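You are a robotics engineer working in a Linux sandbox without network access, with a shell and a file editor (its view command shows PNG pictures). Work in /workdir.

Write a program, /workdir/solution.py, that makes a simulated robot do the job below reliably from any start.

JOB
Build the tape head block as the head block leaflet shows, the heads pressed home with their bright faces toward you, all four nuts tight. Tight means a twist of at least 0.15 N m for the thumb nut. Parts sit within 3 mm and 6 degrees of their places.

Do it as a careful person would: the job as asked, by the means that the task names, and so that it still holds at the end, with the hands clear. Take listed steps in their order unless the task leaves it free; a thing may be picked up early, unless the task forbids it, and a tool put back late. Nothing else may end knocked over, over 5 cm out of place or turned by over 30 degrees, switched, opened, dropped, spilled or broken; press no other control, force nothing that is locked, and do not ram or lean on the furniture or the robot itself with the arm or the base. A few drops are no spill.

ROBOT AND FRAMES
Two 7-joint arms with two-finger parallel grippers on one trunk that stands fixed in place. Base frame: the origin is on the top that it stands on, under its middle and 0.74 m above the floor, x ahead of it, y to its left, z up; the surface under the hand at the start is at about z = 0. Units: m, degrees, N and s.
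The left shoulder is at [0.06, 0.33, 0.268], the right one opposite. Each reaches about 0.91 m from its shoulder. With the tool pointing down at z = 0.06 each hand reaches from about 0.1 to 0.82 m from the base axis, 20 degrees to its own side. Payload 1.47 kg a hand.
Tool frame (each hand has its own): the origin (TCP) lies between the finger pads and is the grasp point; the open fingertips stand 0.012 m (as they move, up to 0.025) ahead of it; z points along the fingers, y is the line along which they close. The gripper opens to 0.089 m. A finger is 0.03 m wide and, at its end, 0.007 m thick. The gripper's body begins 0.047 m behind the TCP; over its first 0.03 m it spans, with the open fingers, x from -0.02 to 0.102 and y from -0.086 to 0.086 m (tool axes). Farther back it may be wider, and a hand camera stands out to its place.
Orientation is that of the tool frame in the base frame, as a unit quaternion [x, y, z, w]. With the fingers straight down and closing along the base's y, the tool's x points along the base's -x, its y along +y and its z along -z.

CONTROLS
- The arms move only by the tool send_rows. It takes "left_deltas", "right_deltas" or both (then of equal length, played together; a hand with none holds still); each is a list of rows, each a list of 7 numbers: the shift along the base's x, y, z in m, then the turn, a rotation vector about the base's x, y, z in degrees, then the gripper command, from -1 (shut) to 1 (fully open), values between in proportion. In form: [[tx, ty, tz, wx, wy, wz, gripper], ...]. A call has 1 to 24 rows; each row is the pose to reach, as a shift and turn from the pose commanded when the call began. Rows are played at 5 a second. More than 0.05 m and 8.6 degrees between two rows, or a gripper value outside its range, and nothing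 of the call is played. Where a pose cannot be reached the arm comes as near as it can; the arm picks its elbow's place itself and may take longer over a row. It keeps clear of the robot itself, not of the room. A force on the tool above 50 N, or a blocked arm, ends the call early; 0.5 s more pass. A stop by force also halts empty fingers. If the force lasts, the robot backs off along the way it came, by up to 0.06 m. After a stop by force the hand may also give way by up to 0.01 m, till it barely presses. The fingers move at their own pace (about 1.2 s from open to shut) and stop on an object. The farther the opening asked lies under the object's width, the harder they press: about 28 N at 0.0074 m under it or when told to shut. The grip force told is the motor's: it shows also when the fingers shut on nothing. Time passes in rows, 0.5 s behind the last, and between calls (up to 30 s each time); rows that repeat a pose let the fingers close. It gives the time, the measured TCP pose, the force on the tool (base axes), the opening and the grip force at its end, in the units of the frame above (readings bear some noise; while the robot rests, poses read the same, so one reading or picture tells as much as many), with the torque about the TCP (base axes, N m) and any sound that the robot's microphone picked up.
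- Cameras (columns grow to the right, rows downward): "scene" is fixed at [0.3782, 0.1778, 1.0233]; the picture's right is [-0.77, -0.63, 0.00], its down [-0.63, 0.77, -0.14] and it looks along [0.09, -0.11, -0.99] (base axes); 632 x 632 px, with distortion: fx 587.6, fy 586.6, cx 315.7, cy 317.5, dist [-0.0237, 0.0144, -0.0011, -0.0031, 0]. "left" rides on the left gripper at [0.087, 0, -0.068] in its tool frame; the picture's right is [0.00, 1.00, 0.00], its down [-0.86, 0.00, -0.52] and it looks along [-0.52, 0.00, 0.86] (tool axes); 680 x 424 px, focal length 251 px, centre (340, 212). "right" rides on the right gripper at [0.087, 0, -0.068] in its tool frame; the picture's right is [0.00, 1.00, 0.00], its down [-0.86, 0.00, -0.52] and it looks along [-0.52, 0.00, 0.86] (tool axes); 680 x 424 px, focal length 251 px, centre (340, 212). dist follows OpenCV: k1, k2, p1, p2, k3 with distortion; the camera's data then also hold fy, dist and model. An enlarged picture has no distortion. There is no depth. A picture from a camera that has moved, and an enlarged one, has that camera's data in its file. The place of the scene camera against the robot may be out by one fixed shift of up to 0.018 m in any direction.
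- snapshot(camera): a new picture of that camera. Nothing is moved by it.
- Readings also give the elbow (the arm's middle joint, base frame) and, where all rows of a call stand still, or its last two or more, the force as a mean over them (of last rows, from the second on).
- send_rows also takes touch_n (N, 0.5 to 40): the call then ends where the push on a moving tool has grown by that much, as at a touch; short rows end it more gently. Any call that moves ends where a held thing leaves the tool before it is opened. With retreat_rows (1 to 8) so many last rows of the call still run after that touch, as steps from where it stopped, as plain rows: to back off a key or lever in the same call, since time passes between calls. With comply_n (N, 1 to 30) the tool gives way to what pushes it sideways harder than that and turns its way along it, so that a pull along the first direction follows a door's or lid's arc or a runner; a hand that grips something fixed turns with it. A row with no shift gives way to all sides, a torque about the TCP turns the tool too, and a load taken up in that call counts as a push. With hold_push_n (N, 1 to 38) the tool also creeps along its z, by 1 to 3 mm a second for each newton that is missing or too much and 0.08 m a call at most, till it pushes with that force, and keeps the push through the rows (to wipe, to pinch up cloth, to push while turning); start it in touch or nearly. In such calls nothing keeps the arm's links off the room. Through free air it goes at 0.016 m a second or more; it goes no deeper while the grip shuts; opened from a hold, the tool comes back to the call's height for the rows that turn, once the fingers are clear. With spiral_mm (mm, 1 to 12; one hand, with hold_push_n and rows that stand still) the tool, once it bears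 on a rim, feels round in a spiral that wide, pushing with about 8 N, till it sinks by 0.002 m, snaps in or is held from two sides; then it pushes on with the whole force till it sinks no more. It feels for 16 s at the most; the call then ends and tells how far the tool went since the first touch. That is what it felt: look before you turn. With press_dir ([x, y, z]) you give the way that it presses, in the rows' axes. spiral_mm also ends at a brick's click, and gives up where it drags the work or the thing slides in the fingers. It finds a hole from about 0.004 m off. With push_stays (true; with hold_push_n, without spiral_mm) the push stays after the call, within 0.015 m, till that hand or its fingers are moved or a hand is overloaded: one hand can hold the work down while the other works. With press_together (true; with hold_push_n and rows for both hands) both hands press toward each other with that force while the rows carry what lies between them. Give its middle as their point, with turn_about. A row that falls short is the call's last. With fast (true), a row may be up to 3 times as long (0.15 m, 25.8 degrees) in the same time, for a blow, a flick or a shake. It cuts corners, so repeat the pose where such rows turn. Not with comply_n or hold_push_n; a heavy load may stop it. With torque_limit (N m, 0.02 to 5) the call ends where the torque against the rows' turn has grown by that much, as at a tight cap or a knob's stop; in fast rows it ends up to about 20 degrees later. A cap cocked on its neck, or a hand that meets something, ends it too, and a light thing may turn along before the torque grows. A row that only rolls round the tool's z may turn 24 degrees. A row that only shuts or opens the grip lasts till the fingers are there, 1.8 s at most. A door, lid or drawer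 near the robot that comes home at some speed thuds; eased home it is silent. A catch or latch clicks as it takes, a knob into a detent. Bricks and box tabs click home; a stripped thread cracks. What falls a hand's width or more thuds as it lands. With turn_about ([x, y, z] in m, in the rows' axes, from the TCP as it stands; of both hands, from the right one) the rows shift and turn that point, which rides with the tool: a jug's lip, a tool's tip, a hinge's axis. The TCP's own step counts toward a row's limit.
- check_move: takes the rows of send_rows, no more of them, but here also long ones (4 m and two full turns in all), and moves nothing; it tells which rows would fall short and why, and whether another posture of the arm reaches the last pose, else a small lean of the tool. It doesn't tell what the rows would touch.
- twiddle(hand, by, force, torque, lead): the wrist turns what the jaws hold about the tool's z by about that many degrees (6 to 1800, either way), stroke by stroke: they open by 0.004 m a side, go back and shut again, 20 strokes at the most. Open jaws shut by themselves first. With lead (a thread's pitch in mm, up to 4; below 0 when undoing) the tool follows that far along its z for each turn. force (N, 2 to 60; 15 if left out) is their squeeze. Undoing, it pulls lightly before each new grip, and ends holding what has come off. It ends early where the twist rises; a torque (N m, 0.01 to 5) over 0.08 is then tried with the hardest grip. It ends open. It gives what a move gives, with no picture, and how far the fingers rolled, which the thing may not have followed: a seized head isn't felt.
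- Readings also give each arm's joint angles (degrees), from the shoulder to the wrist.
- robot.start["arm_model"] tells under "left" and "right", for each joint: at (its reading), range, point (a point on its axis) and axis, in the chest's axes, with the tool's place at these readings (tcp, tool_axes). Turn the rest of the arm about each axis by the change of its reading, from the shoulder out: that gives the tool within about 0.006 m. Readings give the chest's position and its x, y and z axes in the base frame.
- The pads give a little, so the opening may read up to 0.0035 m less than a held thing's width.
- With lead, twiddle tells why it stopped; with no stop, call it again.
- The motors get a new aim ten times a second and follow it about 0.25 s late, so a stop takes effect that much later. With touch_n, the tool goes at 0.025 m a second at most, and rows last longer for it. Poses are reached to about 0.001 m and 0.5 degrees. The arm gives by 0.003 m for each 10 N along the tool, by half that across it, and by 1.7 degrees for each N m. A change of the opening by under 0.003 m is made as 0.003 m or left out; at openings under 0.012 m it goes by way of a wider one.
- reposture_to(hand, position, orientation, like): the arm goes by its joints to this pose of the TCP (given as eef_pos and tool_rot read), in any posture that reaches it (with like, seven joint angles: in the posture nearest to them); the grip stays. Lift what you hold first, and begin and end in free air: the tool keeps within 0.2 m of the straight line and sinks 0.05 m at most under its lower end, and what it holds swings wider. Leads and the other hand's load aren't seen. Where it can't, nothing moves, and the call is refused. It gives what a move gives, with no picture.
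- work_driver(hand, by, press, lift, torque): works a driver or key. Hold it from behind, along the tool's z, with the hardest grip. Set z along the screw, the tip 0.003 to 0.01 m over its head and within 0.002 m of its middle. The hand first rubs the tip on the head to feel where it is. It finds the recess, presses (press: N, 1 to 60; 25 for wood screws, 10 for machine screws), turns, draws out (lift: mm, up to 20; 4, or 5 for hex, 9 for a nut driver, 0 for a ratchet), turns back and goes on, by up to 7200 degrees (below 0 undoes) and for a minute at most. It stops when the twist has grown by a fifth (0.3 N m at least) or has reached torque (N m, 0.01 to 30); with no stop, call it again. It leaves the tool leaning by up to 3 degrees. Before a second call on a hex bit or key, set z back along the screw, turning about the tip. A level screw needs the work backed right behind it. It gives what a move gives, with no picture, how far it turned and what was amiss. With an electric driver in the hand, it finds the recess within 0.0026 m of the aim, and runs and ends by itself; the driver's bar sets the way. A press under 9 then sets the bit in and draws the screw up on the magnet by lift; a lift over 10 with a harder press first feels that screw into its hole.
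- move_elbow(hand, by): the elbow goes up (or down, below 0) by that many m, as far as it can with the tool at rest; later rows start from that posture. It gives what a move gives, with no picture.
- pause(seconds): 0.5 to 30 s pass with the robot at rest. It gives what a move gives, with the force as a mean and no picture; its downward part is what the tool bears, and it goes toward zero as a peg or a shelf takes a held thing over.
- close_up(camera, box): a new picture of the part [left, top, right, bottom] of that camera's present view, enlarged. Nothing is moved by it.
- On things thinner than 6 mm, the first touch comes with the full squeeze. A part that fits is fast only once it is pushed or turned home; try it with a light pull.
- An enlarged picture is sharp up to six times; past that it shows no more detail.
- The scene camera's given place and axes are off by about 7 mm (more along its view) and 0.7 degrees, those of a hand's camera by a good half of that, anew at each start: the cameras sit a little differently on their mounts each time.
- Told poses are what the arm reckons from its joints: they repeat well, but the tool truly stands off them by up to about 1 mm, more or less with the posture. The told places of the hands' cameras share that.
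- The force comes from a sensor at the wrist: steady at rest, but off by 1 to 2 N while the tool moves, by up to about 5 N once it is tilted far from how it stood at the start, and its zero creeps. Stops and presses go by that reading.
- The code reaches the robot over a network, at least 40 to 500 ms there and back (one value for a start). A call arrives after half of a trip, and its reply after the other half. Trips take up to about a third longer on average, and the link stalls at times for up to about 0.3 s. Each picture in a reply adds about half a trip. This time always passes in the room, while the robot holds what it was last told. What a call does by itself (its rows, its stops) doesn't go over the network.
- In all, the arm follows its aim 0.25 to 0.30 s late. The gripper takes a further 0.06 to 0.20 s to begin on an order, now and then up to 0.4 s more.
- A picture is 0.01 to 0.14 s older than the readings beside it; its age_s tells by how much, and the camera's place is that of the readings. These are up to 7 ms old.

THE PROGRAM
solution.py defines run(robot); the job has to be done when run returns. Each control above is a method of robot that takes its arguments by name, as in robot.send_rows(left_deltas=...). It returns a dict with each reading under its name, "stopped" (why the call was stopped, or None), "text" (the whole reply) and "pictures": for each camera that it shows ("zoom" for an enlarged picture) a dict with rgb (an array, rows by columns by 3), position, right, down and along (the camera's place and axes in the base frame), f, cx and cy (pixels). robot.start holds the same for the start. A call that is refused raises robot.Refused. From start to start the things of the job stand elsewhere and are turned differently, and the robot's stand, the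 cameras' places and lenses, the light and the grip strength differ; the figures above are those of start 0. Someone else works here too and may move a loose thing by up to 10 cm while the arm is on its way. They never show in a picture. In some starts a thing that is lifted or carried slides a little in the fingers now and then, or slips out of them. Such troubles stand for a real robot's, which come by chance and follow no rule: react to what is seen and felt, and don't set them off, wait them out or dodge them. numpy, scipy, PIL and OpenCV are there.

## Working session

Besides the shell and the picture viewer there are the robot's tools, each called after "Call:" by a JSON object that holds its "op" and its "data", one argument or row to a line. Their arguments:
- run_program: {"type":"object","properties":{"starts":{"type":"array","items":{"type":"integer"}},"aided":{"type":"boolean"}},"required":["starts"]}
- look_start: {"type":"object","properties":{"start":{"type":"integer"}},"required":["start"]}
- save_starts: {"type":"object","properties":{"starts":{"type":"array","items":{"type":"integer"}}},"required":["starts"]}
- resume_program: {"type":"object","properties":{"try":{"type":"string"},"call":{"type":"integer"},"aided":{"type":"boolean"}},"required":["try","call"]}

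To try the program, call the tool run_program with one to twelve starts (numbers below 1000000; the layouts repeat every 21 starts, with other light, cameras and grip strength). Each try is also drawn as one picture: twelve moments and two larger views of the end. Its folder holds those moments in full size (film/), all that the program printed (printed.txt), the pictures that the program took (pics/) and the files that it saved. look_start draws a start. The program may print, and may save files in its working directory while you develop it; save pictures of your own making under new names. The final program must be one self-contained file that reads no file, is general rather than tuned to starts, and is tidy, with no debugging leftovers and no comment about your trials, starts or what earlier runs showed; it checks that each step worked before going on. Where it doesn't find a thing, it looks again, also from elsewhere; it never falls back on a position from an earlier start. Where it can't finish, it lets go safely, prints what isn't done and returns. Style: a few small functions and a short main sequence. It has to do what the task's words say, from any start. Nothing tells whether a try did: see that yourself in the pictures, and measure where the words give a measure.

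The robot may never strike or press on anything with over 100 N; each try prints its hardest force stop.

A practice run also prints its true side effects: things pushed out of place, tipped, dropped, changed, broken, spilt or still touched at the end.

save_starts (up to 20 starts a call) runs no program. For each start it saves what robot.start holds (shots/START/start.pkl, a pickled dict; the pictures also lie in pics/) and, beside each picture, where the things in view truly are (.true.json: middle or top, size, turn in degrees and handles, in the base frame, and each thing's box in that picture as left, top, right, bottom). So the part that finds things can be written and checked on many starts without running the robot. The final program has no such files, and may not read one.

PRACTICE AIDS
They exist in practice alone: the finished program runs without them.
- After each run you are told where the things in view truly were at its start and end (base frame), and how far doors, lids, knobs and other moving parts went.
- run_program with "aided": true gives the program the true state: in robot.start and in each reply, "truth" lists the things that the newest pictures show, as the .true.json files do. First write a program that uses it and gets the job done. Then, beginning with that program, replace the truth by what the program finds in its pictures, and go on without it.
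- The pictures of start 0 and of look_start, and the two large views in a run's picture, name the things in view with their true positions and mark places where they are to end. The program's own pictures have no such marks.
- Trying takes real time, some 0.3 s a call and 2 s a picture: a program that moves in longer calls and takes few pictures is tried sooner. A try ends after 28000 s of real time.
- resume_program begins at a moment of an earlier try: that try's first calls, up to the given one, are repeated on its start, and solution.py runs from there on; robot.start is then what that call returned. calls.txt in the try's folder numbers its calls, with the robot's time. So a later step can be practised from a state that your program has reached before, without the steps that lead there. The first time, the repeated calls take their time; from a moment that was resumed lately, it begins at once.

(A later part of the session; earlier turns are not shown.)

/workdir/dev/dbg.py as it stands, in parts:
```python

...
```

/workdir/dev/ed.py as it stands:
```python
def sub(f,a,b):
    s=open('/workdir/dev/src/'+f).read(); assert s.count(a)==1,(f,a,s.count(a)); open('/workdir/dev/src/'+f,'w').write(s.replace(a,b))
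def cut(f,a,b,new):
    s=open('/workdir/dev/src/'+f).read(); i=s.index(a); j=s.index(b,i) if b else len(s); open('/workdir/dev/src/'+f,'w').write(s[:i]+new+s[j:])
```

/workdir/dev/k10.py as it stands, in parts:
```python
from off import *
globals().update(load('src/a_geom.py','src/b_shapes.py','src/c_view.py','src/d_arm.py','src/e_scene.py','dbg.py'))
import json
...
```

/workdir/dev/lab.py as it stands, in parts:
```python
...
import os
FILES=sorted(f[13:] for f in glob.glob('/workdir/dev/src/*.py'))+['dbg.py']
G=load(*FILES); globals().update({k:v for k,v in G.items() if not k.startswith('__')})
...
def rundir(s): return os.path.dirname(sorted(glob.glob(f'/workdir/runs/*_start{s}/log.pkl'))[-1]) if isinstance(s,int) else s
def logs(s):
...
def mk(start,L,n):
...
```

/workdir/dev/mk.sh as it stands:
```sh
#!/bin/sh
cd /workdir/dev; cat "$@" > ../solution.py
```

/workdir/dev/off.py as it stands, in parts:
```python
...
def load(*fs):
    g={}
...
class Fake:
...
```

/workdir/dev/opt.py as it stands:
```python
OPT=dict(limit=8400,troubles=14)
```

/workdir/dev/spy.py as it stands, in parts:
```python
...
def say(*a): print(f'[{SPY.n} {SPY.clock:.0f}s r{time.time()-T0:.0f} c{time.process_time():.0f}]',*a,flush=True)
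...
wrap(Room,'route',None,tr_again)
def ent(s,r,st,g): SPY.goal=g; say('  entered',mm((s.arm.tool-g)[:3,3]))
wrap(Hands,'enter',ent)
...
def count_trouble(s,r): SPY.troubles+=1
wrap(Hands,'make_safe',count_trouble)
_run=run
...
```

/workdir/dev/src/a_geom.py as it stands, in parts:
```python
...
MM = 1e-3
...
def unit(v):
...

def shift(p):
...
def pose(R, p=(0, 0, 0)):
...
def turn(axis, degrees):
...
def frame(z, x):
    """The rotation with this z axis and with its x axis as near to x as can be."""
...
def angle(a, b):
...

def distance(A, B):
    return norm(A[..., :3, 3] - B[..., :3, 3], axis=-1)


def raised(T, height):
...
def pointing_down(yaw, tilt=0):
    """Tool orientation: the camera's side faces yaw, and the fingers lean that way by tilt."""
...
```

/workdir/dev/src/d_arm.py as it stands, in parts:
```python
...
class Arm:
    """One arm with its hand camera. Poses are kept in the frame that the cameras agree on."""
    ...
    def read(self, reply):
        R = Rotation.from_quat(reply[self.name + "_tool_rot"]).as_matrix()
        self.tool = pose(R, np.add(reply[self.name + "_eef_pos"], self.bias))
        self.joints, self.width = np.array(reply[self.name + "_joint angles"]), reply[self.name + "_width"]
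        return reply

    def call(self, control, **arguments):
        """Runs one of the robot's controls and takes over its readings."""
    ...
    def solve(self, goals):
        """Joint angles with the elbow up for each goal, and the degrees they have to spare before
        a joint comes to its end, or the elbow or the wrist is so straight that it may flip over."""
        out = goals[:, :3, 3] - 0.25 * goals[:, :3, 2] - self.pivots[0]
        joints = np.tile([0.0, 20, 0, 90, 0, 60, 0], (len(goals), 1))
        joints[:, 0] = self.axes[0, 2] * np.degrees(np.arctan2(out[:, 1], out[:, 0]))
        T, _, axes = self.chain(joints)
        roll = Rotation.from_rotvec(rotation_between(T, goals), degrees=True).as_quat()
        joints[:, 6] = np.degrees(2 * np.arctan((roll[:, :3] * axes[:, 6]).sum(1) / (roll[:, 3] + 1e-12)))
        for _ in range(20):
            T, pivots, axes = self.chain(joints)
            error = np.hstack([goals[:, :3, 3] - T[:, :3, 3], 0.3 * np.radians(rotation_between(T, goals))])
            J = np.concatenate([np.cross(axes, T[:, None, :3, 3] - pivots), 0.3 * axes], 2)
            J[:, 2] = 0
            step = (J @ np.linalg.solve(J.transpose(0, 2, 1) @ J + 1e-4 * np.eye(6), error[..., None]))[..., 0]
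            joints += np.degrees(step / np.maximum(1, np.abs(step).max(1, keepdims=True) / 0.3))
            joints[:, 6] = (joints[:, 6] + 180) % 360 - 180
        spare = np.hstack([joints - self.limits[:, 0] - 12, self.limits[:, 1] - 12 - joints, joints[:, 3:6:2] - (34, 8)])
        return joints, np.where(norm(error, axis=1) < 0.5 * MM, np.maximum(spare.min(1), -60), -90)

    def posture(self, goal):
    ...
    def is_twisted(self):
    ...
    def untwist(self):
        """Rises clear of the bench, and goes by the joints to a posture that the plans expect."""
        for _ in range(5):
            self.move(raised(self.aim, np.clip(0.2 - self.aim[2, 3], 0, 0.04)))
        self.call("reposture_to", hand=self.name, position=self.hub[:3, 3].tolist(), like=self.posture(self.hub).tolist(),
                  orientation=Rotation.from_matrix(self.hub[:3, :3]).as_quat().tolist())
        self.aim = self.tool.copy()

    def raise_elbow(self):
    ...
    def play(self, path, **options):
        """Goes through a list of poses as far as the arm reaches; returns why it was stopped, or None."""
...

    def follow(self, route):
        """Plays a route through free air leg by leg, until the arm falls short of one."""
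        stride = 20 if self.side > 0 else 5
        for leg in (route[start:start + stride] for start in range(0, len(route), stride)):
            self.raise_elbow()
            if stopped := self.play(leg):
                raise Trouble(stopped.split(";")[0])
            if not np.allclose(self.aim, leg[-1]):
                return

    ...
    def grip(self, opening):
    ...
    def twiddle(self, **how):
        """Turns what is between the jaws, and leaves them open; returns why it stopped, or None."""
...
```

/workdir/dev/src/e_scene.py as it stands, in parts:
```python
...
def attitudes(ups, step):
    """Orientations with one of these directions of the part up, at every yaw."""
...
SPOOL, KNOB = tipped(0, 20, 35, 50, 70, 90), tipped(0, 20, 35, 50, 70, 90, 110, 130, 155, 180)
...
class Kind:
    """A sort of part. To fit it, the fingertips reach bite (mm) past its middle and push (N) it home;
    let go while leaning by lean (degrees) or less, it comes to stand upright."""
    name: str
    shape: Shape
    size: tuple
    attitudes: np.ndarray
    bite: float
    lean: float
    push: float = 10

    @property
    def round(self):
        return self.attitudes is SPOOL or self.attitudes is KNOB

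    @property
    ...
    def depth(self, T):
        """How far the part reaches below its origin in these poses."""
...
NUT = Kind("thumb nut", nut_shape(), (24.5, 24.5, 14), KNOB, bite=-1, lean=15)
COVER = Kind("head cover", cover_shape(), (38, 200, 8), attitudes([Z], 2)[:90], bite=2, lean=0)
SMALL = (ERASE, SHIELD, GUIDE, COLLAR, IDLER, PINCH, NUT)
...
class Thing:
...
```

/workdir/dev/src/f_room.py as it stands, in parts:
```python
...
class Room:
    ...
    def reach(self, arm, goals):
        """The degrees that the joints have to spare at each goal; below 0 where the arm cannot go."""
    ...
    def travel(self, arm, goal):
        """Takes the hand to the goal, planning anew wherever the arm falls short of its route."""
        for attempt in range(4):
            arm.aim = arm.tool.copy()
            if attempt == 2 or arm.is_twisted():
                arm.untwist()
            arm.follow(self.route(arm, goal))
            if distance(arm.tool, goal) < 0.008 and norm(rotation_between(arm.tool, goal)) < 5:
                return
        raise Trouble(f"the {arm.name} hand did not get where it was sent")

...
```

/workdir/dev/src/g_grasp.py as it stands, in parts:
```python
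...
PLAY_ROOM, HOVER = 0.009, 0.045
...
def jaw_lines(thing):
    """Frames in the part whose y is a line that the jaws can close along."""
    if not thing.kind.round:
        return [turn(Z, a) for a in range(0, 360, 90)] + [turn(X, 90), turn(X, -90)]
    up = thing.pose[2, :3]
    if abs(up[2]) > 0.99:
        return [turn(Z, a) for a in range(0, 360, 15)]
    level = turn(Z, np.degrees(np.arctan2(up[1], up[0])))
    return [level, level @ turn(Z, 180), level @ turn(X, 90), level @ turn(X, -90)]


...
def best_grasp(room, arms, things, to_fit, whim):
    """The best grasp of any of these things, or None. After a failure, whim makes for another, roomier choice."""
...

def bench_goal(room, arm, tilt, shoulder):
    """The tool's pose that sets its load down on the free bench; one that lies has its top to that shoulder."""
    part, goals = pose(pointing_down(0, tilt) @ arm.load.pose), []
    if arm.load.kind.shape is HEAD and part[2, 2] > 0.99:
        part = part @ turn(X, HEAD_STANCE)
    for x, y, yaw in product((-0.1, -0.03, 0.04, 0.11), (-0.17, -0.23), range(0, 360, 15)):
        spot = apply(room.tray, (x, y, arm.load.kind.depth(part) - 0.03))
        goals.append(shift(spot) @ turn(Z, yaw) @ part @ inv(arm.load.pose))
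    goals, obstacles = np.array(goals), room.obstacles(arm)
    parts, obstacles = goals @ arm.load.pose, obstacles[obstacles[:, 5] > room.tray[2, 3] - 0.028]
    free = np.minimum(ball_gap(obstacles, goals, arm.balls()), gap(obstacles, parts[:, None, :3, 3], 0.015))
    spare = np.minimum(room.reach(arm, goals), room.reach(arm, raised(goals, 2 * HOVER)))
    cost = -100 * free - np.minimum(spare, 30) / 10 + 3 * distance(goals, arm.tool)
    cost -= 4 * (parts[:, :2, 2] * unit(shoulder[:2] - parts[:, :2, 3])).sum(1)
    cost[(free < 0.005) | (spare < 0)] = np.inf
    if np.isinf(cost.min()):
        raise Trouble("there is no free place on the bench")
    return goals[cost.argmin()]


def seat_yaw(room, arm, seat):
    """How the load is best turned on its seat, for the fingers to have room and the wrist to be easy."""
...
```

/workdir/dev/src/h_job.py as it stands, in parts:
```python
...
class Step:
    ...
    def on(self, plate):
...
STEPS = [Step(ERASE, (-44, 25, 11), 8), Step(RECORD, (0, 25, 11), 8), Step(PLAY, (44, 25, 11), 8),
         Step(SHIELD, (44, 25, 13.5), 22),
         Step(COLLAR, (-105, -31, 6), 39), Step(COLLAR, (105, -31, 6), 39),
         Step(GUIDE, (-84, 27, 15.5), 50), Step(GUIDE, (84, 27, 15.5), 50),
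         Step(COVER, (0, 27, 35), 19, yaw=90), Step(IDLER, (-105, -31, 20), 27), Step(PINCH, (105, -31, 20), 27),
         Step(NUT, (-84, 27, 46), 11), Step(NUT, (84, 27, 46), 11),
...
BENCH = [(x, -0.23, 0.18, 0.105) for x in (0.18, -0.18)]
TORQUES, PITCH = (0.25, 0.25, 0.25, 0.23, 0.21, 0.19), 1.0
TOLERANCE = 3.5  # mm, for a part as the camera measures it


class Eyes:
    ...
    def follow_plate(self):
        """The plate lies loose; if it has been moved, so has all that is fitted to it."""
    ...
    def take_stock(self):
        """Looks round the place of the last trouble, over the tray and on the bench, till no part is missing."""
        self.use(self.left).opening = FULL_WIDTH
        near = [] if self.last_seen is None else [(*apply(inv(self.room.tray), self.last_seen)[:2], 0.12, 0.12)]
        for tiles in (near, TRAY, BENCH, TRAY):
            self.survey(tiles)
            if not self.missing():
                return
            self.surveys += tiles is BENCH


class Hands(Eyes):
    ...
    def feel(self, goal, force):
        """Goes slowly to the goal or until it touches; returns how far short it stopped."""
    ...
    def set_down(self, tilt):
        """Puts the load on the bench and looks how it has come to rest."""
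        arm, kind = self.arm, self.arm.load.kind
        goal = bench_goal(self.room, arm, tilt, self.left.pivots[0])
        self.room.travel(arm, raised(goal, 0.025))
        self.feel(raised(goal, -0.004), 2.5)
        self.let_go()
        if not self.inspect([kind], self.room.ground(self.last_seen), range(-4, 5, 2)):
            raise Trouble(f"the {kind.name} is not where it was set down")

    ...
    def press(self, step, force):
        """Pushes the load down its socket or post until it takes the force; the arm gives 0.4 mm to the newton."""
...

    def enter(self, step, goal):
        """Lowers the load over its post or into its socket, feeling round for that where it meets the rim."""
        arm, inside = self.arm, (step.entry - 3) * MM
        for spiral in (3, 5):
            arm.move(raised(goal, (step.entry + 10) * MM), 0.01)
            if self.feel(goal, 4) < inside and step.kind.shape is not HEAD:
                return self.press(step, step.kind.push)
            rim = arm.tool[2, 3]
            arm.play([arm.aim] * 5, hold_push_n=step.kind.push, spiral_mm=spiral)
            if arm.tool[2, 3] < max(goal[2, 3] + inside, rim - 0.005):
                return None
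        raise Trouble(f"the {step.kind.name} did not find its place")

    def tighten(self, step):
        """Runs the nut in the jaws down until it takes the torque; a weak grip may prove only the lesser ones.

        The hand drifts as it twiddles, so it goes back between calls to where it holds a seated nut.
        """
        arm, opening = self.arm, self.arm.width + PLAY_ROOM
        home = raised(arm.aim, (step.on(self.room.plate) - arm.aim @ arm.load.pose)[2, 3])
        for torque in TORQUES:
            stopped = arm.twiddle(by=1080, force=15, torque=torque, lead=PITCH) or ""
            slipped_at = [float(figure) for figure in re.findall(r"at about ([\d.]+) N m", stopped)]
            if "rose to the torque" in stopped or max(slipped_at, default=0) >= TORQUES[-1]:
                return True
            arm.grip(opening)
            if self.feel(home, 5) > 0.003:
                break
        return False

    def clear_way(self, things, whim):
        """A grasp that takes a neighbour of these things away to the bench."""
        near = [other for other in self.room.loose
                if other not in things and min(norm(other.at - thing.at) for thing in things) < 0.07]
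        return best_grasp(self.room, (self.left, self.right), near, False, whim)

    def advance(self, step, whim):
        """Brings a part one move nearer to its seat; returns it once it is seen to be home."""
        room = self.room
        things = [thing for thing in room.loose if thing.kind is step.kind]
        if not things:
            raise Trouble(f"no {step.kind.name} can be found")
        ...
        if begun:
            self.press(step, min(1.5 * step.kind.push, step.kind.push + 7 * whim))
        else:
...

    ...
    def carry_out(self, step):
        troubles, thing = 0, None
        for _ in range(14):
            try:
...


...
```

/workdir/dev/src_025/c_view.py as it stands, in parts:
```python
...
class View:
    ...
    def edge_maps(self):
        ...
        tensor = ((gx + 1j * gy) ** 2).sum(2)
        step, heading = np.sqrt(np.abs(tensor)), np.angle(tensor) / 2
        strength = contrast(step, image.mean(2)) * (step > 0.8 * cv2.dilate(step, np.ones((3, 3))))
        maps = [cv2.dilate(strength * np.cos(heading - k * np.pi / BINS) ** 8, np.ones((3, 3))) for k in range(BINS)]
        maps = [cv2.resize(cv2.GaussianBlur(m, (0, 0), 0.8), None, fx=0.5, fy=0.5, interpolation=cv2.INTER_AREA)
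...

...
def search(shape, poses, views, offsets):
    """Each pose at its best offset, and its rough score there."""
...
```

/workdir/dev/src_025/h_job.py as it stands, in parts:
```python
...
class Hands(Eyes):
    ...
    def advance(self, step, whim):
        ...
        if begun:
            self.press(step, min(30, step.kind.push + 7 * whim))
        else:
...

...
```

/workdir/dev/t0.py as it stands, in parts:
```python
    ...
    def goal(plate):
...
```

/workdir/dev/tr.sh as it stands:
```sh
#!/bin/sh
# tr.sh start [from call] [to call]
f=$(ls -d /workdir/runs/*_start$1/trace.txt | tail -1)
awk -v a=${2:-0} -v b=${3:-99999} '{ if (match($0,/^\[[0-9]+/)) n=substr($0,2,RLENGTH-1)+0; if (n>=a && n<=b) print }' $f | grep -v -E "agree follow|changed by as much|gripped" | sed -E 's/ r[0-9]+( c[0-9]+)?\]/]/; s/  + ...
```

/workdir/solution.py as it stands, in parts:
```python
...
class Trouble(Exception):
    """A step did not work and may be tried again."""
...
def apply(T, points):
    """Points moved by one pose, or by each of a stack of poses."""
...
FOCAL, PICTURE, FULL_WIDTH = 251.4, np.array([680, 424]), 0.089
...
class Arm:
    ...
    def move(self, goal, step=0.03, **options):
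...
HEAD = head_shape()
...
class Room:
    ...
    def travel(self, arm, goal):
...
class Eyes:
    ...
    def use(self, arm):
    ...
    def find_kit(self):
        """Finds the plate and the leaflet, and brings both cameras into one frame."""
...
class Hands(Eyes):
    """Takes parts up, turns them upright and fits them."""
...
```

```bash
cd /workdir/dev; ./py - <<'E'
from ed import *
f='h_job.py'
sub(f,'min(1.5 * step.kind.push, step.kind.push + 7 * whim)','min(30, step.kind.push + 7 * whim)')
cut(f,'    def tighten(','    def clear_way(','''    def tighten(self, step):
        """Runs the nut in the jaws down until it takes the torque; a weak grip may prove only the lesser ones.

        The hand drifts as it twiddles, so between calls it goes back to just over the seat.
        """
        arm, opening = self.arm, self.arm.width + PLAY_ROOM
        centred = raised(arm.aim, (step.on(self.room.plate) - arm.aim @ arm.load.pose)[2, 3] + 1.5 * MM)
        for torque in TORQUES:
            stopped = arm.twiddle(by=1080, force=15, torque=torque, lead=PITCH) or ""
            slipped = re.search(r"at about ([\\d.]+) N m", stopped)
            if "rose to the torque" in stopped or slipped and float(slipped[1]) >= TORQUES[-1]:
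                return True
            arm.grip(opening)
            if "force" in stopped or self.feel(centred, 5) > 0.003:
                break
        return False

''')
E
cat > k26.py <<'E'
from lab import *
import re,sys,time
for s in map(int,sys.argv[1:]):
    d=rundir(s); L=logs(s); lines=open(d+'/trace.txt').read().split('\n'); last=None
    for i,l in enumerate(lines):
        if 'PICK' in l: last=l
        if 'gripped' in l and json.loads(l[l.rindex('['):])[5]<16:
            n=int(last[1:last.index(' ')]); name=re.search(r'PICK (\w+ \w+)',last)[1]
            e=[x for x in L if x['n']>n and x['by']=='follow'][0]
            room,arm,_=mk(s,L,e['n']); arms=[Arm(Fake(s%21),a,k) for a,k in (('left',1),('right',-1))]
            g=best_grasp(room,arms,[t for t in room.loose if t.kind.name==name],True,0)
            if g is None: print(s,last.split('] ')[1],'-> NONE'); continue
            T=g.thing.pose@g.approach
            print(s,last.split('] ')[1],'->',g.arm.name,f'{g.cost:.1f} tilt {angle(T[:3,2],-Z):.0f} camz {T[2,0]:.2f} put {g.tilt}',g.arm.posture(T).round()[5])
E
(./py k26.py 233 240 214 221 246 225 & ./py k26.py 275 277 278 282 284 285 286 288 291 > /tmp/o2; wait; cat /tmp/o2) 2>&1 | cut -c1-170
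```

```text
233 PICK erase head left cost 4.3 w22/22 tilt 30 camz -0.50 s 4 d 0.0 put 60 -> left 6.3 tilt 30 camz -0.50 put 60 12.0
233 PICK erase head left cost 5.1 w21/21 tilt 30 camz -0.50 s 4 d 2.5 put 60 -> left 6.4 tilt 30 camz -0.50 put 60 11.0
233 PICK erase head left cost 2.3 w22/22 tilt 26 camz 0.44 s -4 d 8.0 put -15 -> left 1.9 tilt 11 camz 0.19 put -30 21.0
233 PICK erase head left cost 7.0 w22/22 tilt 60 camz 0.87 s -8 d 2.5 put -30 -> right 5.8 tilt 30 camz -0.50 put 60 47.0
233 PICK play head left cost 11.4 w30/30 tilt 38 camz 0.61 s -8 d 2.5 put 45 -> left 13.3 tilt 38 camz 0.61 put 45 19.0
233 PICK play head left cost 4.5 w22/22 tilt 31 camz -0.49 s 4 d 0.0 put 60 -> left 8.8 tilt 7 camz -0.12 put 0 38.0
240 PICK erase head left cost 11.5 w30/30 tilt 44 camz 0.69 s -8 d 5.0 put 45 -> right 13.4 tilt 29 camz -0.48 put -30 47.0
240 PICK record head left cost 4.2 w22/22 tilt 30 camz -0.50 s 4 d 2.5 put 60 -> right 6.1 tilt 30 camz -0.50 put 60 44.0
240 PICK play head left cost 4.4 w22/22 tilt 31 camz -0.49 s 4 d 0.0 put 60 -> left 8.8 tilt 7 camz 0.12 put 0 39.0
214 PICK record head left cost 4.6 w22/22 tilt 31 camz -0.50 s 4 d 0.0 put 60 -> right 6.8 tilt 31 camz -0.50 put 60 38.0
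221 PICK erase head left cost 4.4 w22/22 tilt 31 camz -0.49 s 4 d 0.0 put 60 -> left 8.8 tilt 7 camz -0.12 put 0 39.0
221 PICK play head left cost 4.9 w22/22 tilt 31 camz -0.49 s 4 d 0.0 put 60 -> right 7.0 tilt 31 camz -0.49 put 60 68.0
246 PICK erase head left cost 6.0 w22/22 tilt 30 camz -0.50 s 4 d 2.5 put 60 -> right 8.2 tilt 30 camz -0.50 put 60 68.0
246 PICK erase head left cost 8.3 w22/22 tilt 30 camz -0.50 s 0 d 2.5 put 60 -> right 8.1 tilt 30 camz -0.50 put 60 61.0
246 PICK erase head left cost 6.3 w21/21 tilt 30 camz -0.50 s -0 d 0.0 put 60 -> right 7.0 tilt 30 camz -0.50 put 60 70.0
246 PICK record head left cost 4.6 w22/22 tilt 31 camz -0.50 s 4 d 0.0 put 60 -> right 6.8 tilt 31 camz -0.50 put 60 36.0
225 PICK idler roller left cost 5.0 w38/38 tilt 45 camz 0.71 s -12 d 5.0 put 45 -> left 6.6 tilt 60 camz 0.87 put 60 31.0
275 PICK play head left cost 12.7 w30/30 tilt 38 camz 0.62 s -8 d 2.5 put 45 -> left 13.4 tilt 38 camz 0.62 put 45 17.0
275 PICK play head left cost 4.7 w22/22 tilt 31 camz -0.49 s 4 d 0.0 put 60 -> left 8.8 tilt 7 camz -0.13 put 0 39.0
277 PICK record head left cost 4.4 w22/22 tilt 30 camz -0.50 s 4 d 0.0 put 60 -> right 6.4 tilt 30 camz -0.50 put 60 40.0
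278 PICK record head left cost 4.7 w22/22 tilt 30 camz -0.50 s 4 d 0.0 put 60 -> left 8.8 tilt 6 camz 0.10 put 0 38.0
278 PICK play head left cost 9.5 w30/30 tilt 14 camz 0.24 s -4 d 2.5 put -15 -> left 9.3 tilt 1 camz -0.02 put -30 38.0
278 PICK play head left cost 5.6 w22/22 tilt 30 camz -0.50 s 4 d 0.0 put 60 -> right 6.7 tilt 30 camz -0.50 put 60 54.0
282 PICK erase head left cost 13.1 w30/30 tilt 43 camz 0.68 s -12 d 5.0 put 45 -> right 13.6 tilt 28 camz -0.47 put -30 48.0
282 PICK record head left cost 4.6 w22/22 tilt 31 camz -0.49 s 4 d 0.0 put 60 -> left 8.8 tilt 7 camz 0.12 put 0 39.0
284 PICK play head left cost 6.0 w22/22 tilt 31 camz -0.49 s 4 d 0.0 put 60 -> right 6.8 tilt 31 camz -0.49 put 60 56.0
285 PICK play head left cost 4.8 w22/22 tilt 31 camz -0.50 s 4 d 0.0 put 60 -> right 6.7 tilt 31 camz -0.50 put 60 39.0
285 PICK idler roller right cost 7.5 w38/38 tilt 45 camz 0.71 s -12 d 5.0 put 45 -> right 8.0 tilt 45 camz 0.71 put 45 32.0
286 PICK thumb nut left cost 4.4 w24/24 tilt 45 camz 0.71 s -12 d 2.5 put 45 -> right 4.7 tilt 15 camz 0.26 put 15 44.0
288 PICK record head left cost 4.6 w22/22 tilt 31 camz -0.50 s 4 d 0.0 put 60 -> right 6.7 tilt 31 camz -0.50 put 60 36.0
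291 PICK play head left cost 5.9 w22/22 tilt 60 camz 0.87 s -8 d 2.5 put -30 -> left 6.4 tilt 30 camz -0.50 put 60 37.0
```

```bash
cd /workdir/dev; ./py - <<'E'
from ed import *
f='g_grasp.py'
sub(f,'''def bench_goal(room, arm, tilt, shoulder):
    """The tool's pose that sets its load down on the free bench; one that lies has its top to that shoulder."""''',
'''def bench_goal(room, arm, tilt, next_arm):
    """The tool's pose that sets its load down on the free bench; if it lies, the next arm can get at its top."""''')
sub(f,'''    cost -= 4 * (parts[:, :2, 2] * unit(shoulder[:2] - parts[:, :2, 3])).sum(1)
''','''    if abs(part[2, 2]) < 0.5:
        regrips = np.array([shift(T[:3, 3]) @ pointing_down(heading(T[:3, 2]), -30) for T in parts])
        cost -= np.clip([room.reach(next_arm, raised(regrips, h)) for h in (0, 2 * HOVER)], -10, 25).min(0) / 4
''')
sub(f,'level = turn(Z, np.degrees(np.arctan2(up[1], up[0])))','level = turn(Z, heading(up))')
sub('a_geom.py','''def distance(A, B):''','''def heading(v):
    return np.degrees(np.arctan2(v[1], v[0]))


def distance(A, B):''')
sub('d_arm.py','np.degrees(np.arctan2(out[:, 1], out[:, 0]))','heading(out.T)')
sub('c_view.py','step, heading = np.sqrt(np.abs(tensor)), np.angle(tensor) / 2','step, slope = np.sqrt(np.abs(tensor)), np.angle(tensor) / 2')
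sub('c_view.py','np.cos(heading - k','np.cos(slope - k')
sub('h_job.py','bench_goal(self.room, arm, tilt, self.left.pivots[0])','bench_goal(self.room, arm, tilt, self.left)')
sub('h_job.py','for _ in range(14):','for _ in range(20):')
E
cat > k27.py <<'E'
# follow the whole chain of moves for each part of a layout, on paper
from lab import *
import re,sys,time
for s in map(int,sys.argv[1:]):
    L=logs(s); e=[x for x in L if x['by']=='follow'][0]
    room,_,_=mk(s,L,e['n']); arms=[Arm(Fake(s%21),a,k) for a,k in (('left',1),('right',-1))]
    out=[]
    for st in STEPS:
        txt=st.kind.name.split()[0]+':'
        for k in range(6):
            things=[t for t in room.loose if t.kind is st.kind]
            if not things: txt+='missing'; break
            g=best_grasp(room,arms,things,True,0)
            if g is None: txt+='NONE'; room.loose.remove(things[0]); break
            a=g.arm; room.loose.remove(g.thing); a.load=Thing(st.kind,g.hold); a.width=a.opening=g.width; a.tool=a.aim=g.thing.pose@g.approach
            txt+=f" {a.name[0]}{g.cost:.0f}/{a.posture(a.tool)[5]:.0f}"
            if g.tilt is None:
                seat=st.on(room.plate); T=seat@turn(Z,seat_yaw(room,a,seat))@inv(g.hold)
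                txt+=f"={room.reach(a,np.array([T,raised(T,st.entry*MM+0.025)])).min():.0f}"
                room.fitted.append(Thing(st.kind,seat)); a.load=None; break
            try: goal=bench_goal(room,a,g.tilt,arms[0])
            except Trouble: txt+=' NOBENCH'; a.load=None; break
            P=goal@g.hold; txt+=f">{a.posture(goal)[5]:.0f}"
            if abs(P[2,2])>0.6 and (P[2,2]>0 or st.kind.attitudes is SPOOL): P=pose(frame(Z,P[:3,0]+1e-3),P[:3,3]); P[2,3]=room.tray[2,3]-0.03+st.kind.depth(P)
            room.loose.append(Thing(st.kind,P)); a.load=None
        if '>' in txt or 'NO' in txt or int(txt.split('=')[-1] if '=' in txt else 0)<10: out.append(txt)
    print(s,s%21,' | '.join(out),flush=True)
E
ls -d /workdir/runs/0[12]*_start*/log.pkl | sed -E 's/.*runs.([0-9]+)_start([0-9]+).*/\1 \2/' | awk '$1>=19{print $2%21, $1, $2}' | sort -n | awk '{a[$1]=$3} END{for(k in a) printf "%s:%s ",k,a[k]; print ""}'
(time ./py k27.py 274 275 277 278 282 284 & ./py k27.py 285 286 287 288 291 292 > /tmp/o2; wait; cat /tmp/o2) 2>&1 | cut -c1-400
```

```text
0:252 1:274 2:275 3:192 4:277 5:278 9:282 10:220 11:284 12:285 13:286 14:287 15:288 16:247 18:291 19:292 
274 1 erase: l3/55>42 l-4/39=34 | record: l5/22>86 l-4/39=32 | play: l5/45>86 l-4/39=28 | hum: l6/41>45 l-3/23=28 | nylon: l4/40>45 l-3/37=25 | tape: l6/47>104 l-3/38=30 | idler: r5/47>45 l-2/37=41
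275 2 erase: l17/63>38 l4/86>86 l-4/39=38 | record: l5/27>86 l-4/39=35 | play: l13/17>52 l4/86>86 l-4/39=32 | nylon: r7/48>45 l-3/37=25 | thumb: r6/75>40 l-3/24=31
277 4 erase: r6/31>46 l-4/37=35 | record: l10/60>48 l4/86>86 l-4/39=34 | play: r6/51>46 l-4/37=28 | hum: l14/34>89 l4/37>88 l-3/38=32 | idler: l5/33>54 l-2/37=41
278 5 erase: r6/36>46 l-4/37=34 | record: l12/32>45 l4/59>86 l-4/39=31 | play: l8/70>88 l-4/39=32 | idler: r6/49>51 l-2/37=41 | thumb: l5/28>52 l-3/38=31
282 9 erase: r14/48>41 l4/44>74 l-4/39=38 | record: l18/34>44 l7/68>83 l-4/39=32 | play: l11/35>53 l4/85>74 l-4/39=32 | hum: l5/23>81 l-3/36=28 | nylon: l4/38>89 l-3/37=25 | idler: l5/30>54 l-2/37=41
284 11 erase: l14/66>39 l4/86>86 l-4/39=38 | record: r7/27>46 l-4/37=31 | play: r13/45>44 l4/41>86 l-4/39=32 | hum: l3/36>37 l-3/38=28 | nylon: l6/30>54 l-3/37=25

real	8m59.026s
user	8m52.236s
sys	0m0.230s
285 12 erase: l15/44>74 l4/37>92 l-4/44=37 | record: r12/50>41 l4/40>92 l-4/44=34 | play: l15/70>48 l4/84>92 l-4/44=31 | idler: r8/32>49 l-2/42=46
286 13 erase: l5/22>63 l-4/38=38 | record: r14/25>43 l-4/37=31 | play: l3/45>39 l-4/38=28 | tape: l7/38>89 l-3/38=30 | idler: l5/30>54 l-2/37=41 | thumb: r5/44>51 l-3/38=31
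287 14 erase: r13/34>46 l4/81>86 l-4/38=34 | record: l5/69>87 l-4/38=34 | play: l5/31>86 l-4/38=28 | tape: l7/41>89 l-3/38=30 | thumb: r4/45>51 l-3/38=44 | thumb: l5/56>47 l-3/27=31
288 15 erase: l23/51>60 l7/57>40 l-4/39=34 | record: l10/41>38 l5/78>86 l-4/39=31 | play: r8/43>56 l-4/39=28 | nylon: l5/31>54 l-3/37=25 | idler: l6/34>88 l-2/37=41 | thumb: r5/45>45 l-3/38=31
291 18 erase: l6/48>72 l-4/39=38 | record: l10/55>38 l4/68>86 l-4/39=34 | play: l6/37>86 l-4/39=31 | hum: l3/27>37 l-3/38=32 | nylon: l4/50>54 l-3/37=25 | idler: l5/33>54 l-2/37=41 | thumb: l5/40>88 l-3/38=31
292 19 erase: l13/44>68 l4/35>86 l-4/38=38 | record: l10/36>38 l5/77>86 l-4/38=34 | play: l10/12>86 l-4/38=31 | nylon: l5/55>38 l-3/37=25 | thumb: l3/28>50 l-3/38=30
```

```bash
cd /workdir/dev; sed -i "s/^def ent(s,r,st,g)/wrap(Eyes,'follow_plate',lambda s,r:say('  plate',es(s.room.plate)))\nwrap(Arm,'untwist',lambda s,r:say('  untwisted',s.joints.round().tolist(),es(s.tool)),lambda s:say('  UNTWIST',s.name,s.joints.round().tolist(),s.posture(s.tool).round().tolist(),es(s.tool)))\ndef ent(s,r,st,g)/; s/^wrap(Hands,'make_safe',count_trouble)/wrap(Hands,'recover',None,lambda s,st:count_trouble(s,None))/" spy.py
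cat > x6.py <<'E'

def choose(robot):
    def test(robot):
        h=Hands(robot); h.find_kit(); room=h.room; arm=h.left
        def force(goal,like):
            try: arm.call("reposture_to",hand=arm.name,position=goal[:3,3].tolist(),orientation=Rotation.from_matrix(goal[:3,:3]).as_quat().tolist(),like=list(map(float,like)))
            except Trouble: pass
            arm.aim=arm.tool.copy(); say('forced',arm.joints.round().tolist(),arm.is_twisted())
        goal=shift((0.55,0.17,0.2))@pointing_down(-45,0); room.travel(arm,goal)
        force(goal,[-2,67,69,58,116,-85,-150])
        arm.move(raised(arm.aim,-0.08))
        room.travel(arm,shift((0.56,0.176,0.1))@pointing_down(-60,15)); say('there',arm.joints.round().tolist())
        arm=h.use(h.right)
        goal=shift((0.68,0.06,0.2))@pointing_down(90,15); room.travel(arm,goal)
        force(goal,[40,87,150,40,-155,80,117])
        arm.move(raised(arm.aim,-0.08))
        room.travel(arm,shift((0.546,0.1,0.1))@pointing_down(90,15)); say('there',arm.joints.round().tolist())
        arm=h.use(h.left); h.follow_plate()
        arm.opening=0.03; post=shift(apply(room.plate,(0.105,-0.031,0.052)))@pointing_down(90)
        room.travel(arm,raised(post,0.05)); arm.move(post); arm.grip(0); arm.move(shift((0.004,0.025,0))@post,0.004); arm.grip(0.03); arm.move(raised(arm.aim,0.05))
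        arm.opening=FULL_WIDTH; h.follow_plate(); say([t for t in SPY.truth if 'plate' in t['name']])
        room.travel(arm,arm.rest)
    return test
E
./mk.sh src/*.py dbg.py opt.py x6.py spy.py; python -m py_compile ../solution.py && echo ok
```

```text
ok
```

Call:
{"op": "run_program", "data": {
  "starts": [252],
  "aided": true
}}

```text
start 252: the program ran to its end; ended at 293 s after 126 calls; force stops 0; side effects: none; picture: runs/026_start252/film.png
truly, at the start (base frame, m): hum shield middle [0.188, -0.063, 0.024], turned 155.0 degrees; tape guide middle [0.594, -0.171, 0.026], turned 30.0 degrees; nylon collar middle [0.676, 0.017, 0.016], turned 9.0 degrees; tape guide middle [0.275, -0.063, 0.026], turned -1.0 degrees; nylon collar middle [0.263, 0.003, 0.016], turned -165.0 degrees; idler roller middle [0.687, -0.048, 0.018], turned -119.0 degrees; pinch roller middle [0.205, 0.045, 0.018], turned 180.0 degrees; head cover middle [0.465, -0.125, 0.027], turned 180.0 degrees; erase head middle [0.729, -0.144, 0.021], turned 81.0 degrees; record head middle [0.739, 0.007, 0.021], turned 24.0 degrees; play head middle [0.828, -0.02, 0.021], turned 78.0 degrees; thumb nut middle [0.792, -0.13, 0.017], turned 172.0 degrees; thumb nut middle [0.164, -0.13, 0.017], turned 85.0 degrees; thumb nut middle [0.618, -0.096, 0.017], turned 129.0 degrees; thumb nut middle [0.46, -0.197, 0.017], turned -76.0 degrees; head block leaflet middle [0.465, -0.332, 0.133], turned 180.0 degrees
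truly, at the end (base frame, m): hum shield middle [0.188, -0.063, 0.024], turned 155.0 degrees; tape guide middle [0.594, -0.171, 0.026], turned 30.0 degrees; nylon collar middle [0.676, 0.017, 0.016], turned 9.0 degrees; tape guide middle [0.275, -0.063, 0.026], turned -1.0 degrees; nylon collar middle [0.263, 0.003, 0.016], turned -165.0 degrees; idler roller middle [0.687, -0.048, 0.018], turned -119.0 degrees; pinch roller middle [0.205, 0.045, 0.018], turned 180.0 degrees; head cover middle [0.465, -0.125, 0.027], turned 180.0 degrees; erase head middle [0.729, -0.145, 0.02], turned 81.0 degrees; record head middle [0.738, 0.006, 0.02], turned 24.0 degrees; play head middle [0.828, -0.021, 0.02], turned 78.0 degrees; thumb nut middle [0.792, -0.13, 0.017], turned 172.0 degrees; thumb nut middle [0.164, -0.13, 0.017], turned 85.0 degrees; thumb nut middle [0.618, -0.096, 0.017], turned 129.0 degrees; thumb nut middle [0.46, -0.197, 0.017], turned -76.0 degrees; head block leaflet middle [0.465, -0.332, 0.133], turned 180.0 degrees
0 done; 0 retries; [124 284s r420 c18] [{'name': 'head block plate', 'centre': [0.465, 0.007, 0.045], 'size': [0.27, 0.12, 0.07], 'yaw': 174.0, 'tilt': 0, 'foot_top_z':  430
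```

```bash
cd /workdir/dev; ./tr.sh 252 0 999 330
```

```text
[27 58s] agree calibrate [463.5,-5.2,29.6] 0.93
[55 110s] agree calibrate [464.9,-4.6,29.7] 0.97
[68 139s] kit [463.5 -5.2 29.6] [ 0. 0. 179.6] [ 459.4 -234.2 2.4] [ 0. 0. 179.6] [-1.4,-0.6,-0.1]
[70 149s] forced [-12.0,63.0,80.0,64.0,118.0,-93.0,-174.0] True
[71 151s] UNTWIST left [-15.0,68.0,76.0,74.0,115.0,-84.0,-170.0] [18.0,16.0,0.0,116.0,-0.0,48.0,-27.0] [549.3 170.1 118.8] [-179.9 0. -44.9]
[77 163s] untwisted [31.0,-13.0,1.0,114.0,0.0,79.0,32.0] [408.7 110.2 327.6] [-179.9 -0.1 0.2]
[78 167s] there [20.0,15.0,-5.0,124.0,23.0,32.0,-64.0]
[87 188s] forced [13.0,69.0,64.0,31.0,-47.0,86.0,-49.0] False
[92 198s] there [20.0,38.0,23.0,91.0,-3.0,44.0,-51.0]
[109 239s] plate [463.5 -5.2 29.6] [ 0. 0. 179.6]
[124 284s] plate [463.8 7.4 29.3] [ 0. -0. 174.]
[124 284s] [{'name': 'head block plate','centre': [0.465,0.007,0.045],'size': [0.27,0.12,0.07],'yaw': 174.0,'tilt': 0,'foot_top_z': [0.01,0.08]}]
```

```bash
cd /workdir/dev; ./py - <<'E'
from ed import *
sub('e_scene.py','attitudes([Z], 2)[:90], bite=2','None, bite=2')
sub('e_scene.py','    attitudes: np.ndarray\n','    attitudes: np.ndarray | None\n')
sub('d_arm.py','def follow(self, route):','def go_along(self, route):')
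sub('f_room.py','arm.follow(self.route','arm.go_along(self.route')
sub('d_arm.py','''        spare = np.hstack([joints - self.limits[:, 0] - 12, self.limits[:, 1] - 12 - joints, joints[:, 3:6:2] - (34, 8)])
''','''        low, high = self.limits.T
        spare = np.hstack([joints - low - 12, high - 12 - joints, joints[:, [3, 5]] - (34, 8)])
''')
sub('d_arm.py','''        self.call("reposture_to", hand=self.name, position=self.hub[:3, 3].tolist(), like=self.posture(self.hub).tolist(),
                  orientation=Rotation.from_matrix(self.hub[:3, :3]).as_quat().tolist())
''','''        self.call("reposture_to", hand=self.name, position=self.hub[:3, 3].tolist(),
                  orientation=Rotation.from_matrix(self.hub[:3, :3]).as_quat().tolist(),
                  like=self.posture(self.hub).tolist())
''')
import re,glob
for f in sorted(glob.glob('/workdir/dev/src/*.py')):
    s=open(f).read().strip('\n')+'\n'
    if not f.endswith('a_geom.py'): s='\n\n'+s
    open(f,'w').write(s)
E
./mk.sh src/*.py; awk 'length>120{print FILENAME": "FNR": "length}' src/*.py; python -m pyflakes ../solution.py 2>&1 | head; python -m pycodestyle --max-line-length=120 ../solution.py 2>&1 | head; python - <<'E'
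import re,ast
s=open('/workdir/solution.py').read(); print(s.count('\n'), '\n\n\n\n' in s)
t=ast.parse(s); names={n.name for n in ast.walk(t) if isinstance(n,(ast.FunctionDef,ast.ClassDef))}
for n in t.body:
    if isinstance(n,ast.Assign): names|={x.id for tg in n.targets for x in ast.walk(tg) if isinstance(x,ast.Name)}
    if isinstance(n,(ast.Import,ast.ImportFrom)): names|={a.asname or a.name for a in n.names}
print([n for n in names if len(re.findall(r'\b'+n+r'\b',s))<2])
E
```

```text
python3.13: No module named pyflakes
python3.13: No module named pycodestyle
1462 False
['run']
```

```bash
cd /workdir/dev; ./py - <<'E'
from ed import *
sub('h_job.py','''        self.use(self.left).opening = FULL_WIDTH
        near =''','''        near =''')
import glob,re
from collections import Counter
C=Counter(); odd=[]
for f in sorted(glob.glob('/workdir/runs/02[2-5]*/trace.txt')):
    buf=[]
    for l in open(f):
        if 'PICK' in l: buf=[]
        buf.append(l)
        m=re.search(r'DONE (.*)',l)
        if m:
            heard=tuple(sorted(set(re.findall(r'heard: ([^|]*?) *(?:\||F \[)',''.join(buf)))))
            C[(m[1] if 'head' not in m[1] or 'cover' in m[1] else 'head',heard)]+=1
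            if m[1].endswith('head') and not heard: odd.append((f.split('/')[3],[x.split('] ',1)[1].strip()[:100] for x in buf if re.search('entered|seat|short|spiral',x)]))
for k in sorted(C): print(k,C[k])
for o in odd: print(o)
E
grep -h "spiral_mm" /workdir/runs/025*/trace.txt | grep "'hold_push_n': 20" | sed -E 's/.*touch: \[[^,]*, [^,]*, ([^]]*)\].*(snap).*/\1 \2/; s/.*touch: \[[^,]*, [^,]*, ([^]]*)\](.*)/\1 \2/' | cut -c1-100 | sort | uniq -c
```

```text
('head', ('snap',)) 51
('head cover', ()) 13
('hum shield', ()) 14
('idler roller', ()) 11
('nylon collar', ()) 28
('pinch roller', ()) 10
('tape guide', ()) 37
('thumb nut', ()) 39
      2 -0.0061 snap
      4 -0.0063 snap
      4 -0.0064 snap
      3 -0.0065 snap
      3 -0.0066 snap
      5 -0.0067 snap
      9 -0.0068 snap
      1 -0.0069 snap
      1 -0.007 snap
      2 -0.0071 snap
```

```bash
cd /workdir/dev; ./py - <<'E'
from ed import *
sub('d_arm.py','''        self.joints, self.width = np.array(reply[self.name + "_joint angles"]), reply[self.name + "_width"]
''','''        self.joints, self.width = np.array(reply[self.name + "_joint angles"]), reply[self.name + "_width"]
        self.heard = " ".join(re.findall(r"heard: (.*)", reply.get("text", "")))
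''')
cut('h_job.py','    def enter(','    def tighten(','''    def enter(self, step, goal):
        """Lowers the load over its post or into its socket, feeling round for that where it meets the rim."""
        arm, inside, snaps = self.arm, (step.entry - 3) * MM, step.kind.shape is HEAD
        for spiral in (3, 5):
            arm.move(raised(goal, (step.entry + 10) * MM), 0.01)
            if self.feel(goal, 4) < inside and not snaps:
                self.press(step, step.kind.push)
                return
            rim = arm.tool[2, 3]
            arm.play([arm.aim] * 5, hold_push_n=step.kind.push, spiral_mm=spiral)
            if arm.tool[2, 3] < max(goal[2, 3] + inside, rim - 0.005):
                if snaps and "snap" not in arm.heard:
                    self.press(step, FIRMEST)
                return
        raise Trouble(f"the {step.kind.name} did not find its place")

''')
sub('h_job.py','min(30, step.kind.push + 7 * whim)','min(FIRMEST, step.kind.push + 7 * whim)')
sub('h_job.py','''TORQUES, PITCH = (0.25, 0.25, 0.25, 0.23, 0.21, 0.19), 1.0
TOLERANCE = 3.5  # mm, for a part as the camera measures it
''','''TORQUES = (0.25, 0.25, 0.25, 0.23, 0.21, 0.19)  # N m, asked of a nut call by call
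PITCH = 1.0  # mm
FIRMEST = 30  # N, the hardest push on a part
TOLERANCE = 3.5  # mm, for a part as the camera measures it
''')
E
cat src/h_job.py | sed -n 30,175p; echo "OPT=dict(limit=9600,troubles=14)" > opt.py; ./mk.sh src/*.py dbg.py opt.py spy.py; python -m py_compile ../solution.py && echo ok
```

```text
         Step(NUT, (-105, -31, 35), 11), Step(NUT, (105, -31, 35), 11)]
# Tiles to search, in the tray's frame: x, y, half length, half width.
TRAY = [(x, 0.05, 0.105, 0.18) for x in (0.315, 0.105, -0.105, -0.315)]
BENCH = [(x, -0.23, 0.18, 0.105) for x in (0.18, -0.18)]
TORQUES = (0.25, 0.25, 0.25, 0.23, 0.21, 0.19)  # N m, asked of a nut call by call
PITCH = 1.0  # mm
FIRMEST = 30  # N, the hardest push on a part
TOLERANCE = 3.5  # mm, for a part as the camera measures it


class Eyes:
    """Finds things and keeps the room's lists true. One arm works at a time; the other rests."""

    def __init__(self, robot):
        self.room, self.left, self.right = Room(), Arm(robot, "left", 1), Arm(robot, "right", -1)
        self.arm, self.surveys, self.barren, self.last_seen = self.right, 0, [], None

    def use(self, arm):
        if arm is not self.arm:
            self.room.travel(self.arm, self.arm.rest)
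            self.arm = arm
        return arm

    def look(self, points, margin, goal=None, but=None):
        if goal is not None:
            self.room.travel(self.arm, goal)
        view = self.arm.look(points, margin)
        view.blockers += [(thing.kind.shape, thing.pose) for thing in self.room.known
                          if thing is not but and norm(thing.at - view.focus) < margin + 0.1]
        return view

    def overview(self, aside=0.0):
        """Two pictures of the whole bench."""
        self.use(self.left)
        goals = shift((0.47, 0.12, 0.42)) @ pointing_down(-90, 35), shift((0.42, -0.05, 0.42)) @ pointing_down(0, 25)
        return [self.look((0.5, -0.1, 0), 1, shift((aside, 0, 0)) @ goal) for goal in goals]

    def calibrate(self, arm):
        """Finds how the arm's camera sits on its mount; returns the plate's pose as that arm sees it."""
        self.use(arm)
        plate = self.room.plate
        views = [self.look(apply(plate, PLATE.edges[:, :3]), 0.015, looking(plate[:3, 3], arm.side * yaw, tilt))
                 for yaw, tilt in ((-110, -15), (-110, 45), (-20, 25), (90, -15), (90, 25))]
        arm.mount_error, plate = fit_mount(views, plate)
        for view in views:
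            view.camera = view.told @ arm.mount_error
        return pose(frame(Z, plate[:3, 0]), plate[:3, 3]) if agreement(PLATE, plate, views)[1] > 0.6 else None

    def find_kit(self):
        """Finds the plate and the leaflet, and brings both cameras into one frame."""
        room = self.room
        for aside in (0, 0.08, -0.08):
            views = self.overview(aside)
            room.tray = room.plate = find(PLATE, shift((0.5, 0, 0.03)), views[:1], 200, 180)
            room.leaflet = find(LEAFLET, room.plate @ shift((0, 0.24, -0.03)), views, 160, 20)
            room.tray = room.plate = self.calibrate(self.left)
            other = None if room.plate is None else self.calibrate(self.right)
            if other is not None:
                self.right.offset = (room.plate - other)[:3, 3]
                room.leaflet = find(LEAFLET, room.plate @ shift((0, 0.24, -0.03)), self.overview(), 160, 20)
                return
        raise Trouble("the plate cannot be found")

    def look_round(self, middle, radius, margin):
        """Close views of a place from three sides."""
        views = []
        for goal in self.room.viewpoints(self.arm, middle + np.insert(circle(0.7 * radius, 8), 2, 0, 1), 6):
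            with suppress(Trouble):
                views.append(self.look(middle, radius + margin, goal))
            if len(views) == 3:
                return views
        raise Trouble("the place cannot be seen from three sides")

    def inspect(self, kinds, spot, heights=range(-10, 13, 2), expected=None):
        """Looks closely at what rests near a spot, and notes it if it is one of these kinds."""
        room, middle = self.room, spot + (max(heights) + min(heights) + 20) / 2 * MM * Z
        views = self.look_round(middle, max(max(kind.size) for kind in kinds) / 2 * MM, (20 + max(heights) / 4) * MM)
        offsets, thing = lattice(20, 1.5, heights), None
        if expected is not None:
            thing = refined(Thing(kinds[0], search(kinds[0].shape, expected[None], views, offsets)[0][0]), views)
        if thing is None or thing.share < 0.65:
            thing = recognise(kinds, spot, views, offsets, 16, room.known)
        if thing.sure and not any(map(thing.same_as, room.known)):
            room.loose.append(thing)
            return thing
        return None

    def inspect_seat(self, step):
        """The part on this step's socket or post, at whatever height, or None."""
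        seat = step.on(self.room.plate)
        return self.inspect([step.kind], seat[:3, 3] - step.kind.depth(seat) * Z, range(-2, step.entry + 4), seat)

    def follow_plate(self):
        """The plate lies loose; if it has been moved, so has all that is fitted to it."""
        room, ends = self.room, [(0.105, 0, 0), (-0.105, 0, 0)]
        views = self.look_round(room.plate[:3, 3], 0.13, 0.04)
        plate = max(room.plate, find(PLATE, room.plate, views, 100, 30), key=lambda T: agreement(PLATE, T, views))
        if norm(apply(plate, ends) - apply(room.plate, ends), axis=1).max() > 2.5 * MM:
            for thing in room.fitted:
                thing.pose = plate @ inv(room.plate) @ thing.pose
            room.plate = plate

    def missing(self):
        return Counter(step.kind for step in STEPS) - Counter(t.kind for t in self.room.known)

    def scan(self, x, y, *half):
        """Pictures a tile of the bench: forgets what has gone from it, and scores the spots where something is new."""
        room = self.room
        corners = apply(room.tray, np.insert(rectangle(*np.multiply(half, 2) + 0.03, x, y), 2, -0.02, 1))
        view = self.look(corners, 0, next(room.viewpoints(self.arm, corners, 1, (0, 25, 15)[self.surveys % 3], 0.36)))
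        view.blockers = view.blockers[:1]
        for thing in list(room.loose):
            if (np.abs(apply(inv(room.tray), thing.at)[:2] - (x, y)) <= half).all() and refind(thing, view) is None:
                room.loose.remove(thing)
        return [(recognise(SMALL, spot, [view], lattice(18, 1.2), 4, room.known).score, spot)
                for spot in map(room.ground, blobs(view, room.tray, x, y, *half)) if not room.taken(spot)]

    def promise(self, score, spot):
        """Spots that were inspected in vain count for less, and so does the plate's own print."""
        on_plate = spot[2] > self.room.plate[2, 3] - MM
        return score - 25 * on_plate - 15 * sum(norm(spot - barren) < 0.02 for barren in self.barren)

    def survey(self, tiles):
        """Scans the tiles and inspects the likeliest spots, until too many have come to nothing."""
        room, hints, patience = self.room, [], len(self.barren) + len(tiles)
        for tile in tiles:
            with suppress(Trouble):
                hints += self.scan(*tile)
        if COVER in self.missing() and (cover := recognise([COVER], Z, self.overview(), None, 4, [])).sure:
            self.inspect([COVER], cover.at - 0.01 * Z)
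        for score, spot in sorted(hints, key=lambda hint: -self.promise(*hint)):
            if score > 0 and self.missing() and len(self.barren) <= patience and not room.taken(spot):
                with suppress(Trouble):
                    if not self.inspect(SMALL, spot):
                        self.barren.append(spot)

    def take_stock(self):
        """Looks round the place of the last trouble, over the tray and on the bench, till no part is missing."""
        near = [] if self.last_seen is None else [(*apply(inv(self.room.tray), self.last_seen)[:2], 0.12, 0.12)]
        for tiles in (near, TRAY, BENCH, TRAY):
            self.survey(tiles)
            if not self.missing():
                return
            self.surveys += tiles is BENCH


ok
```

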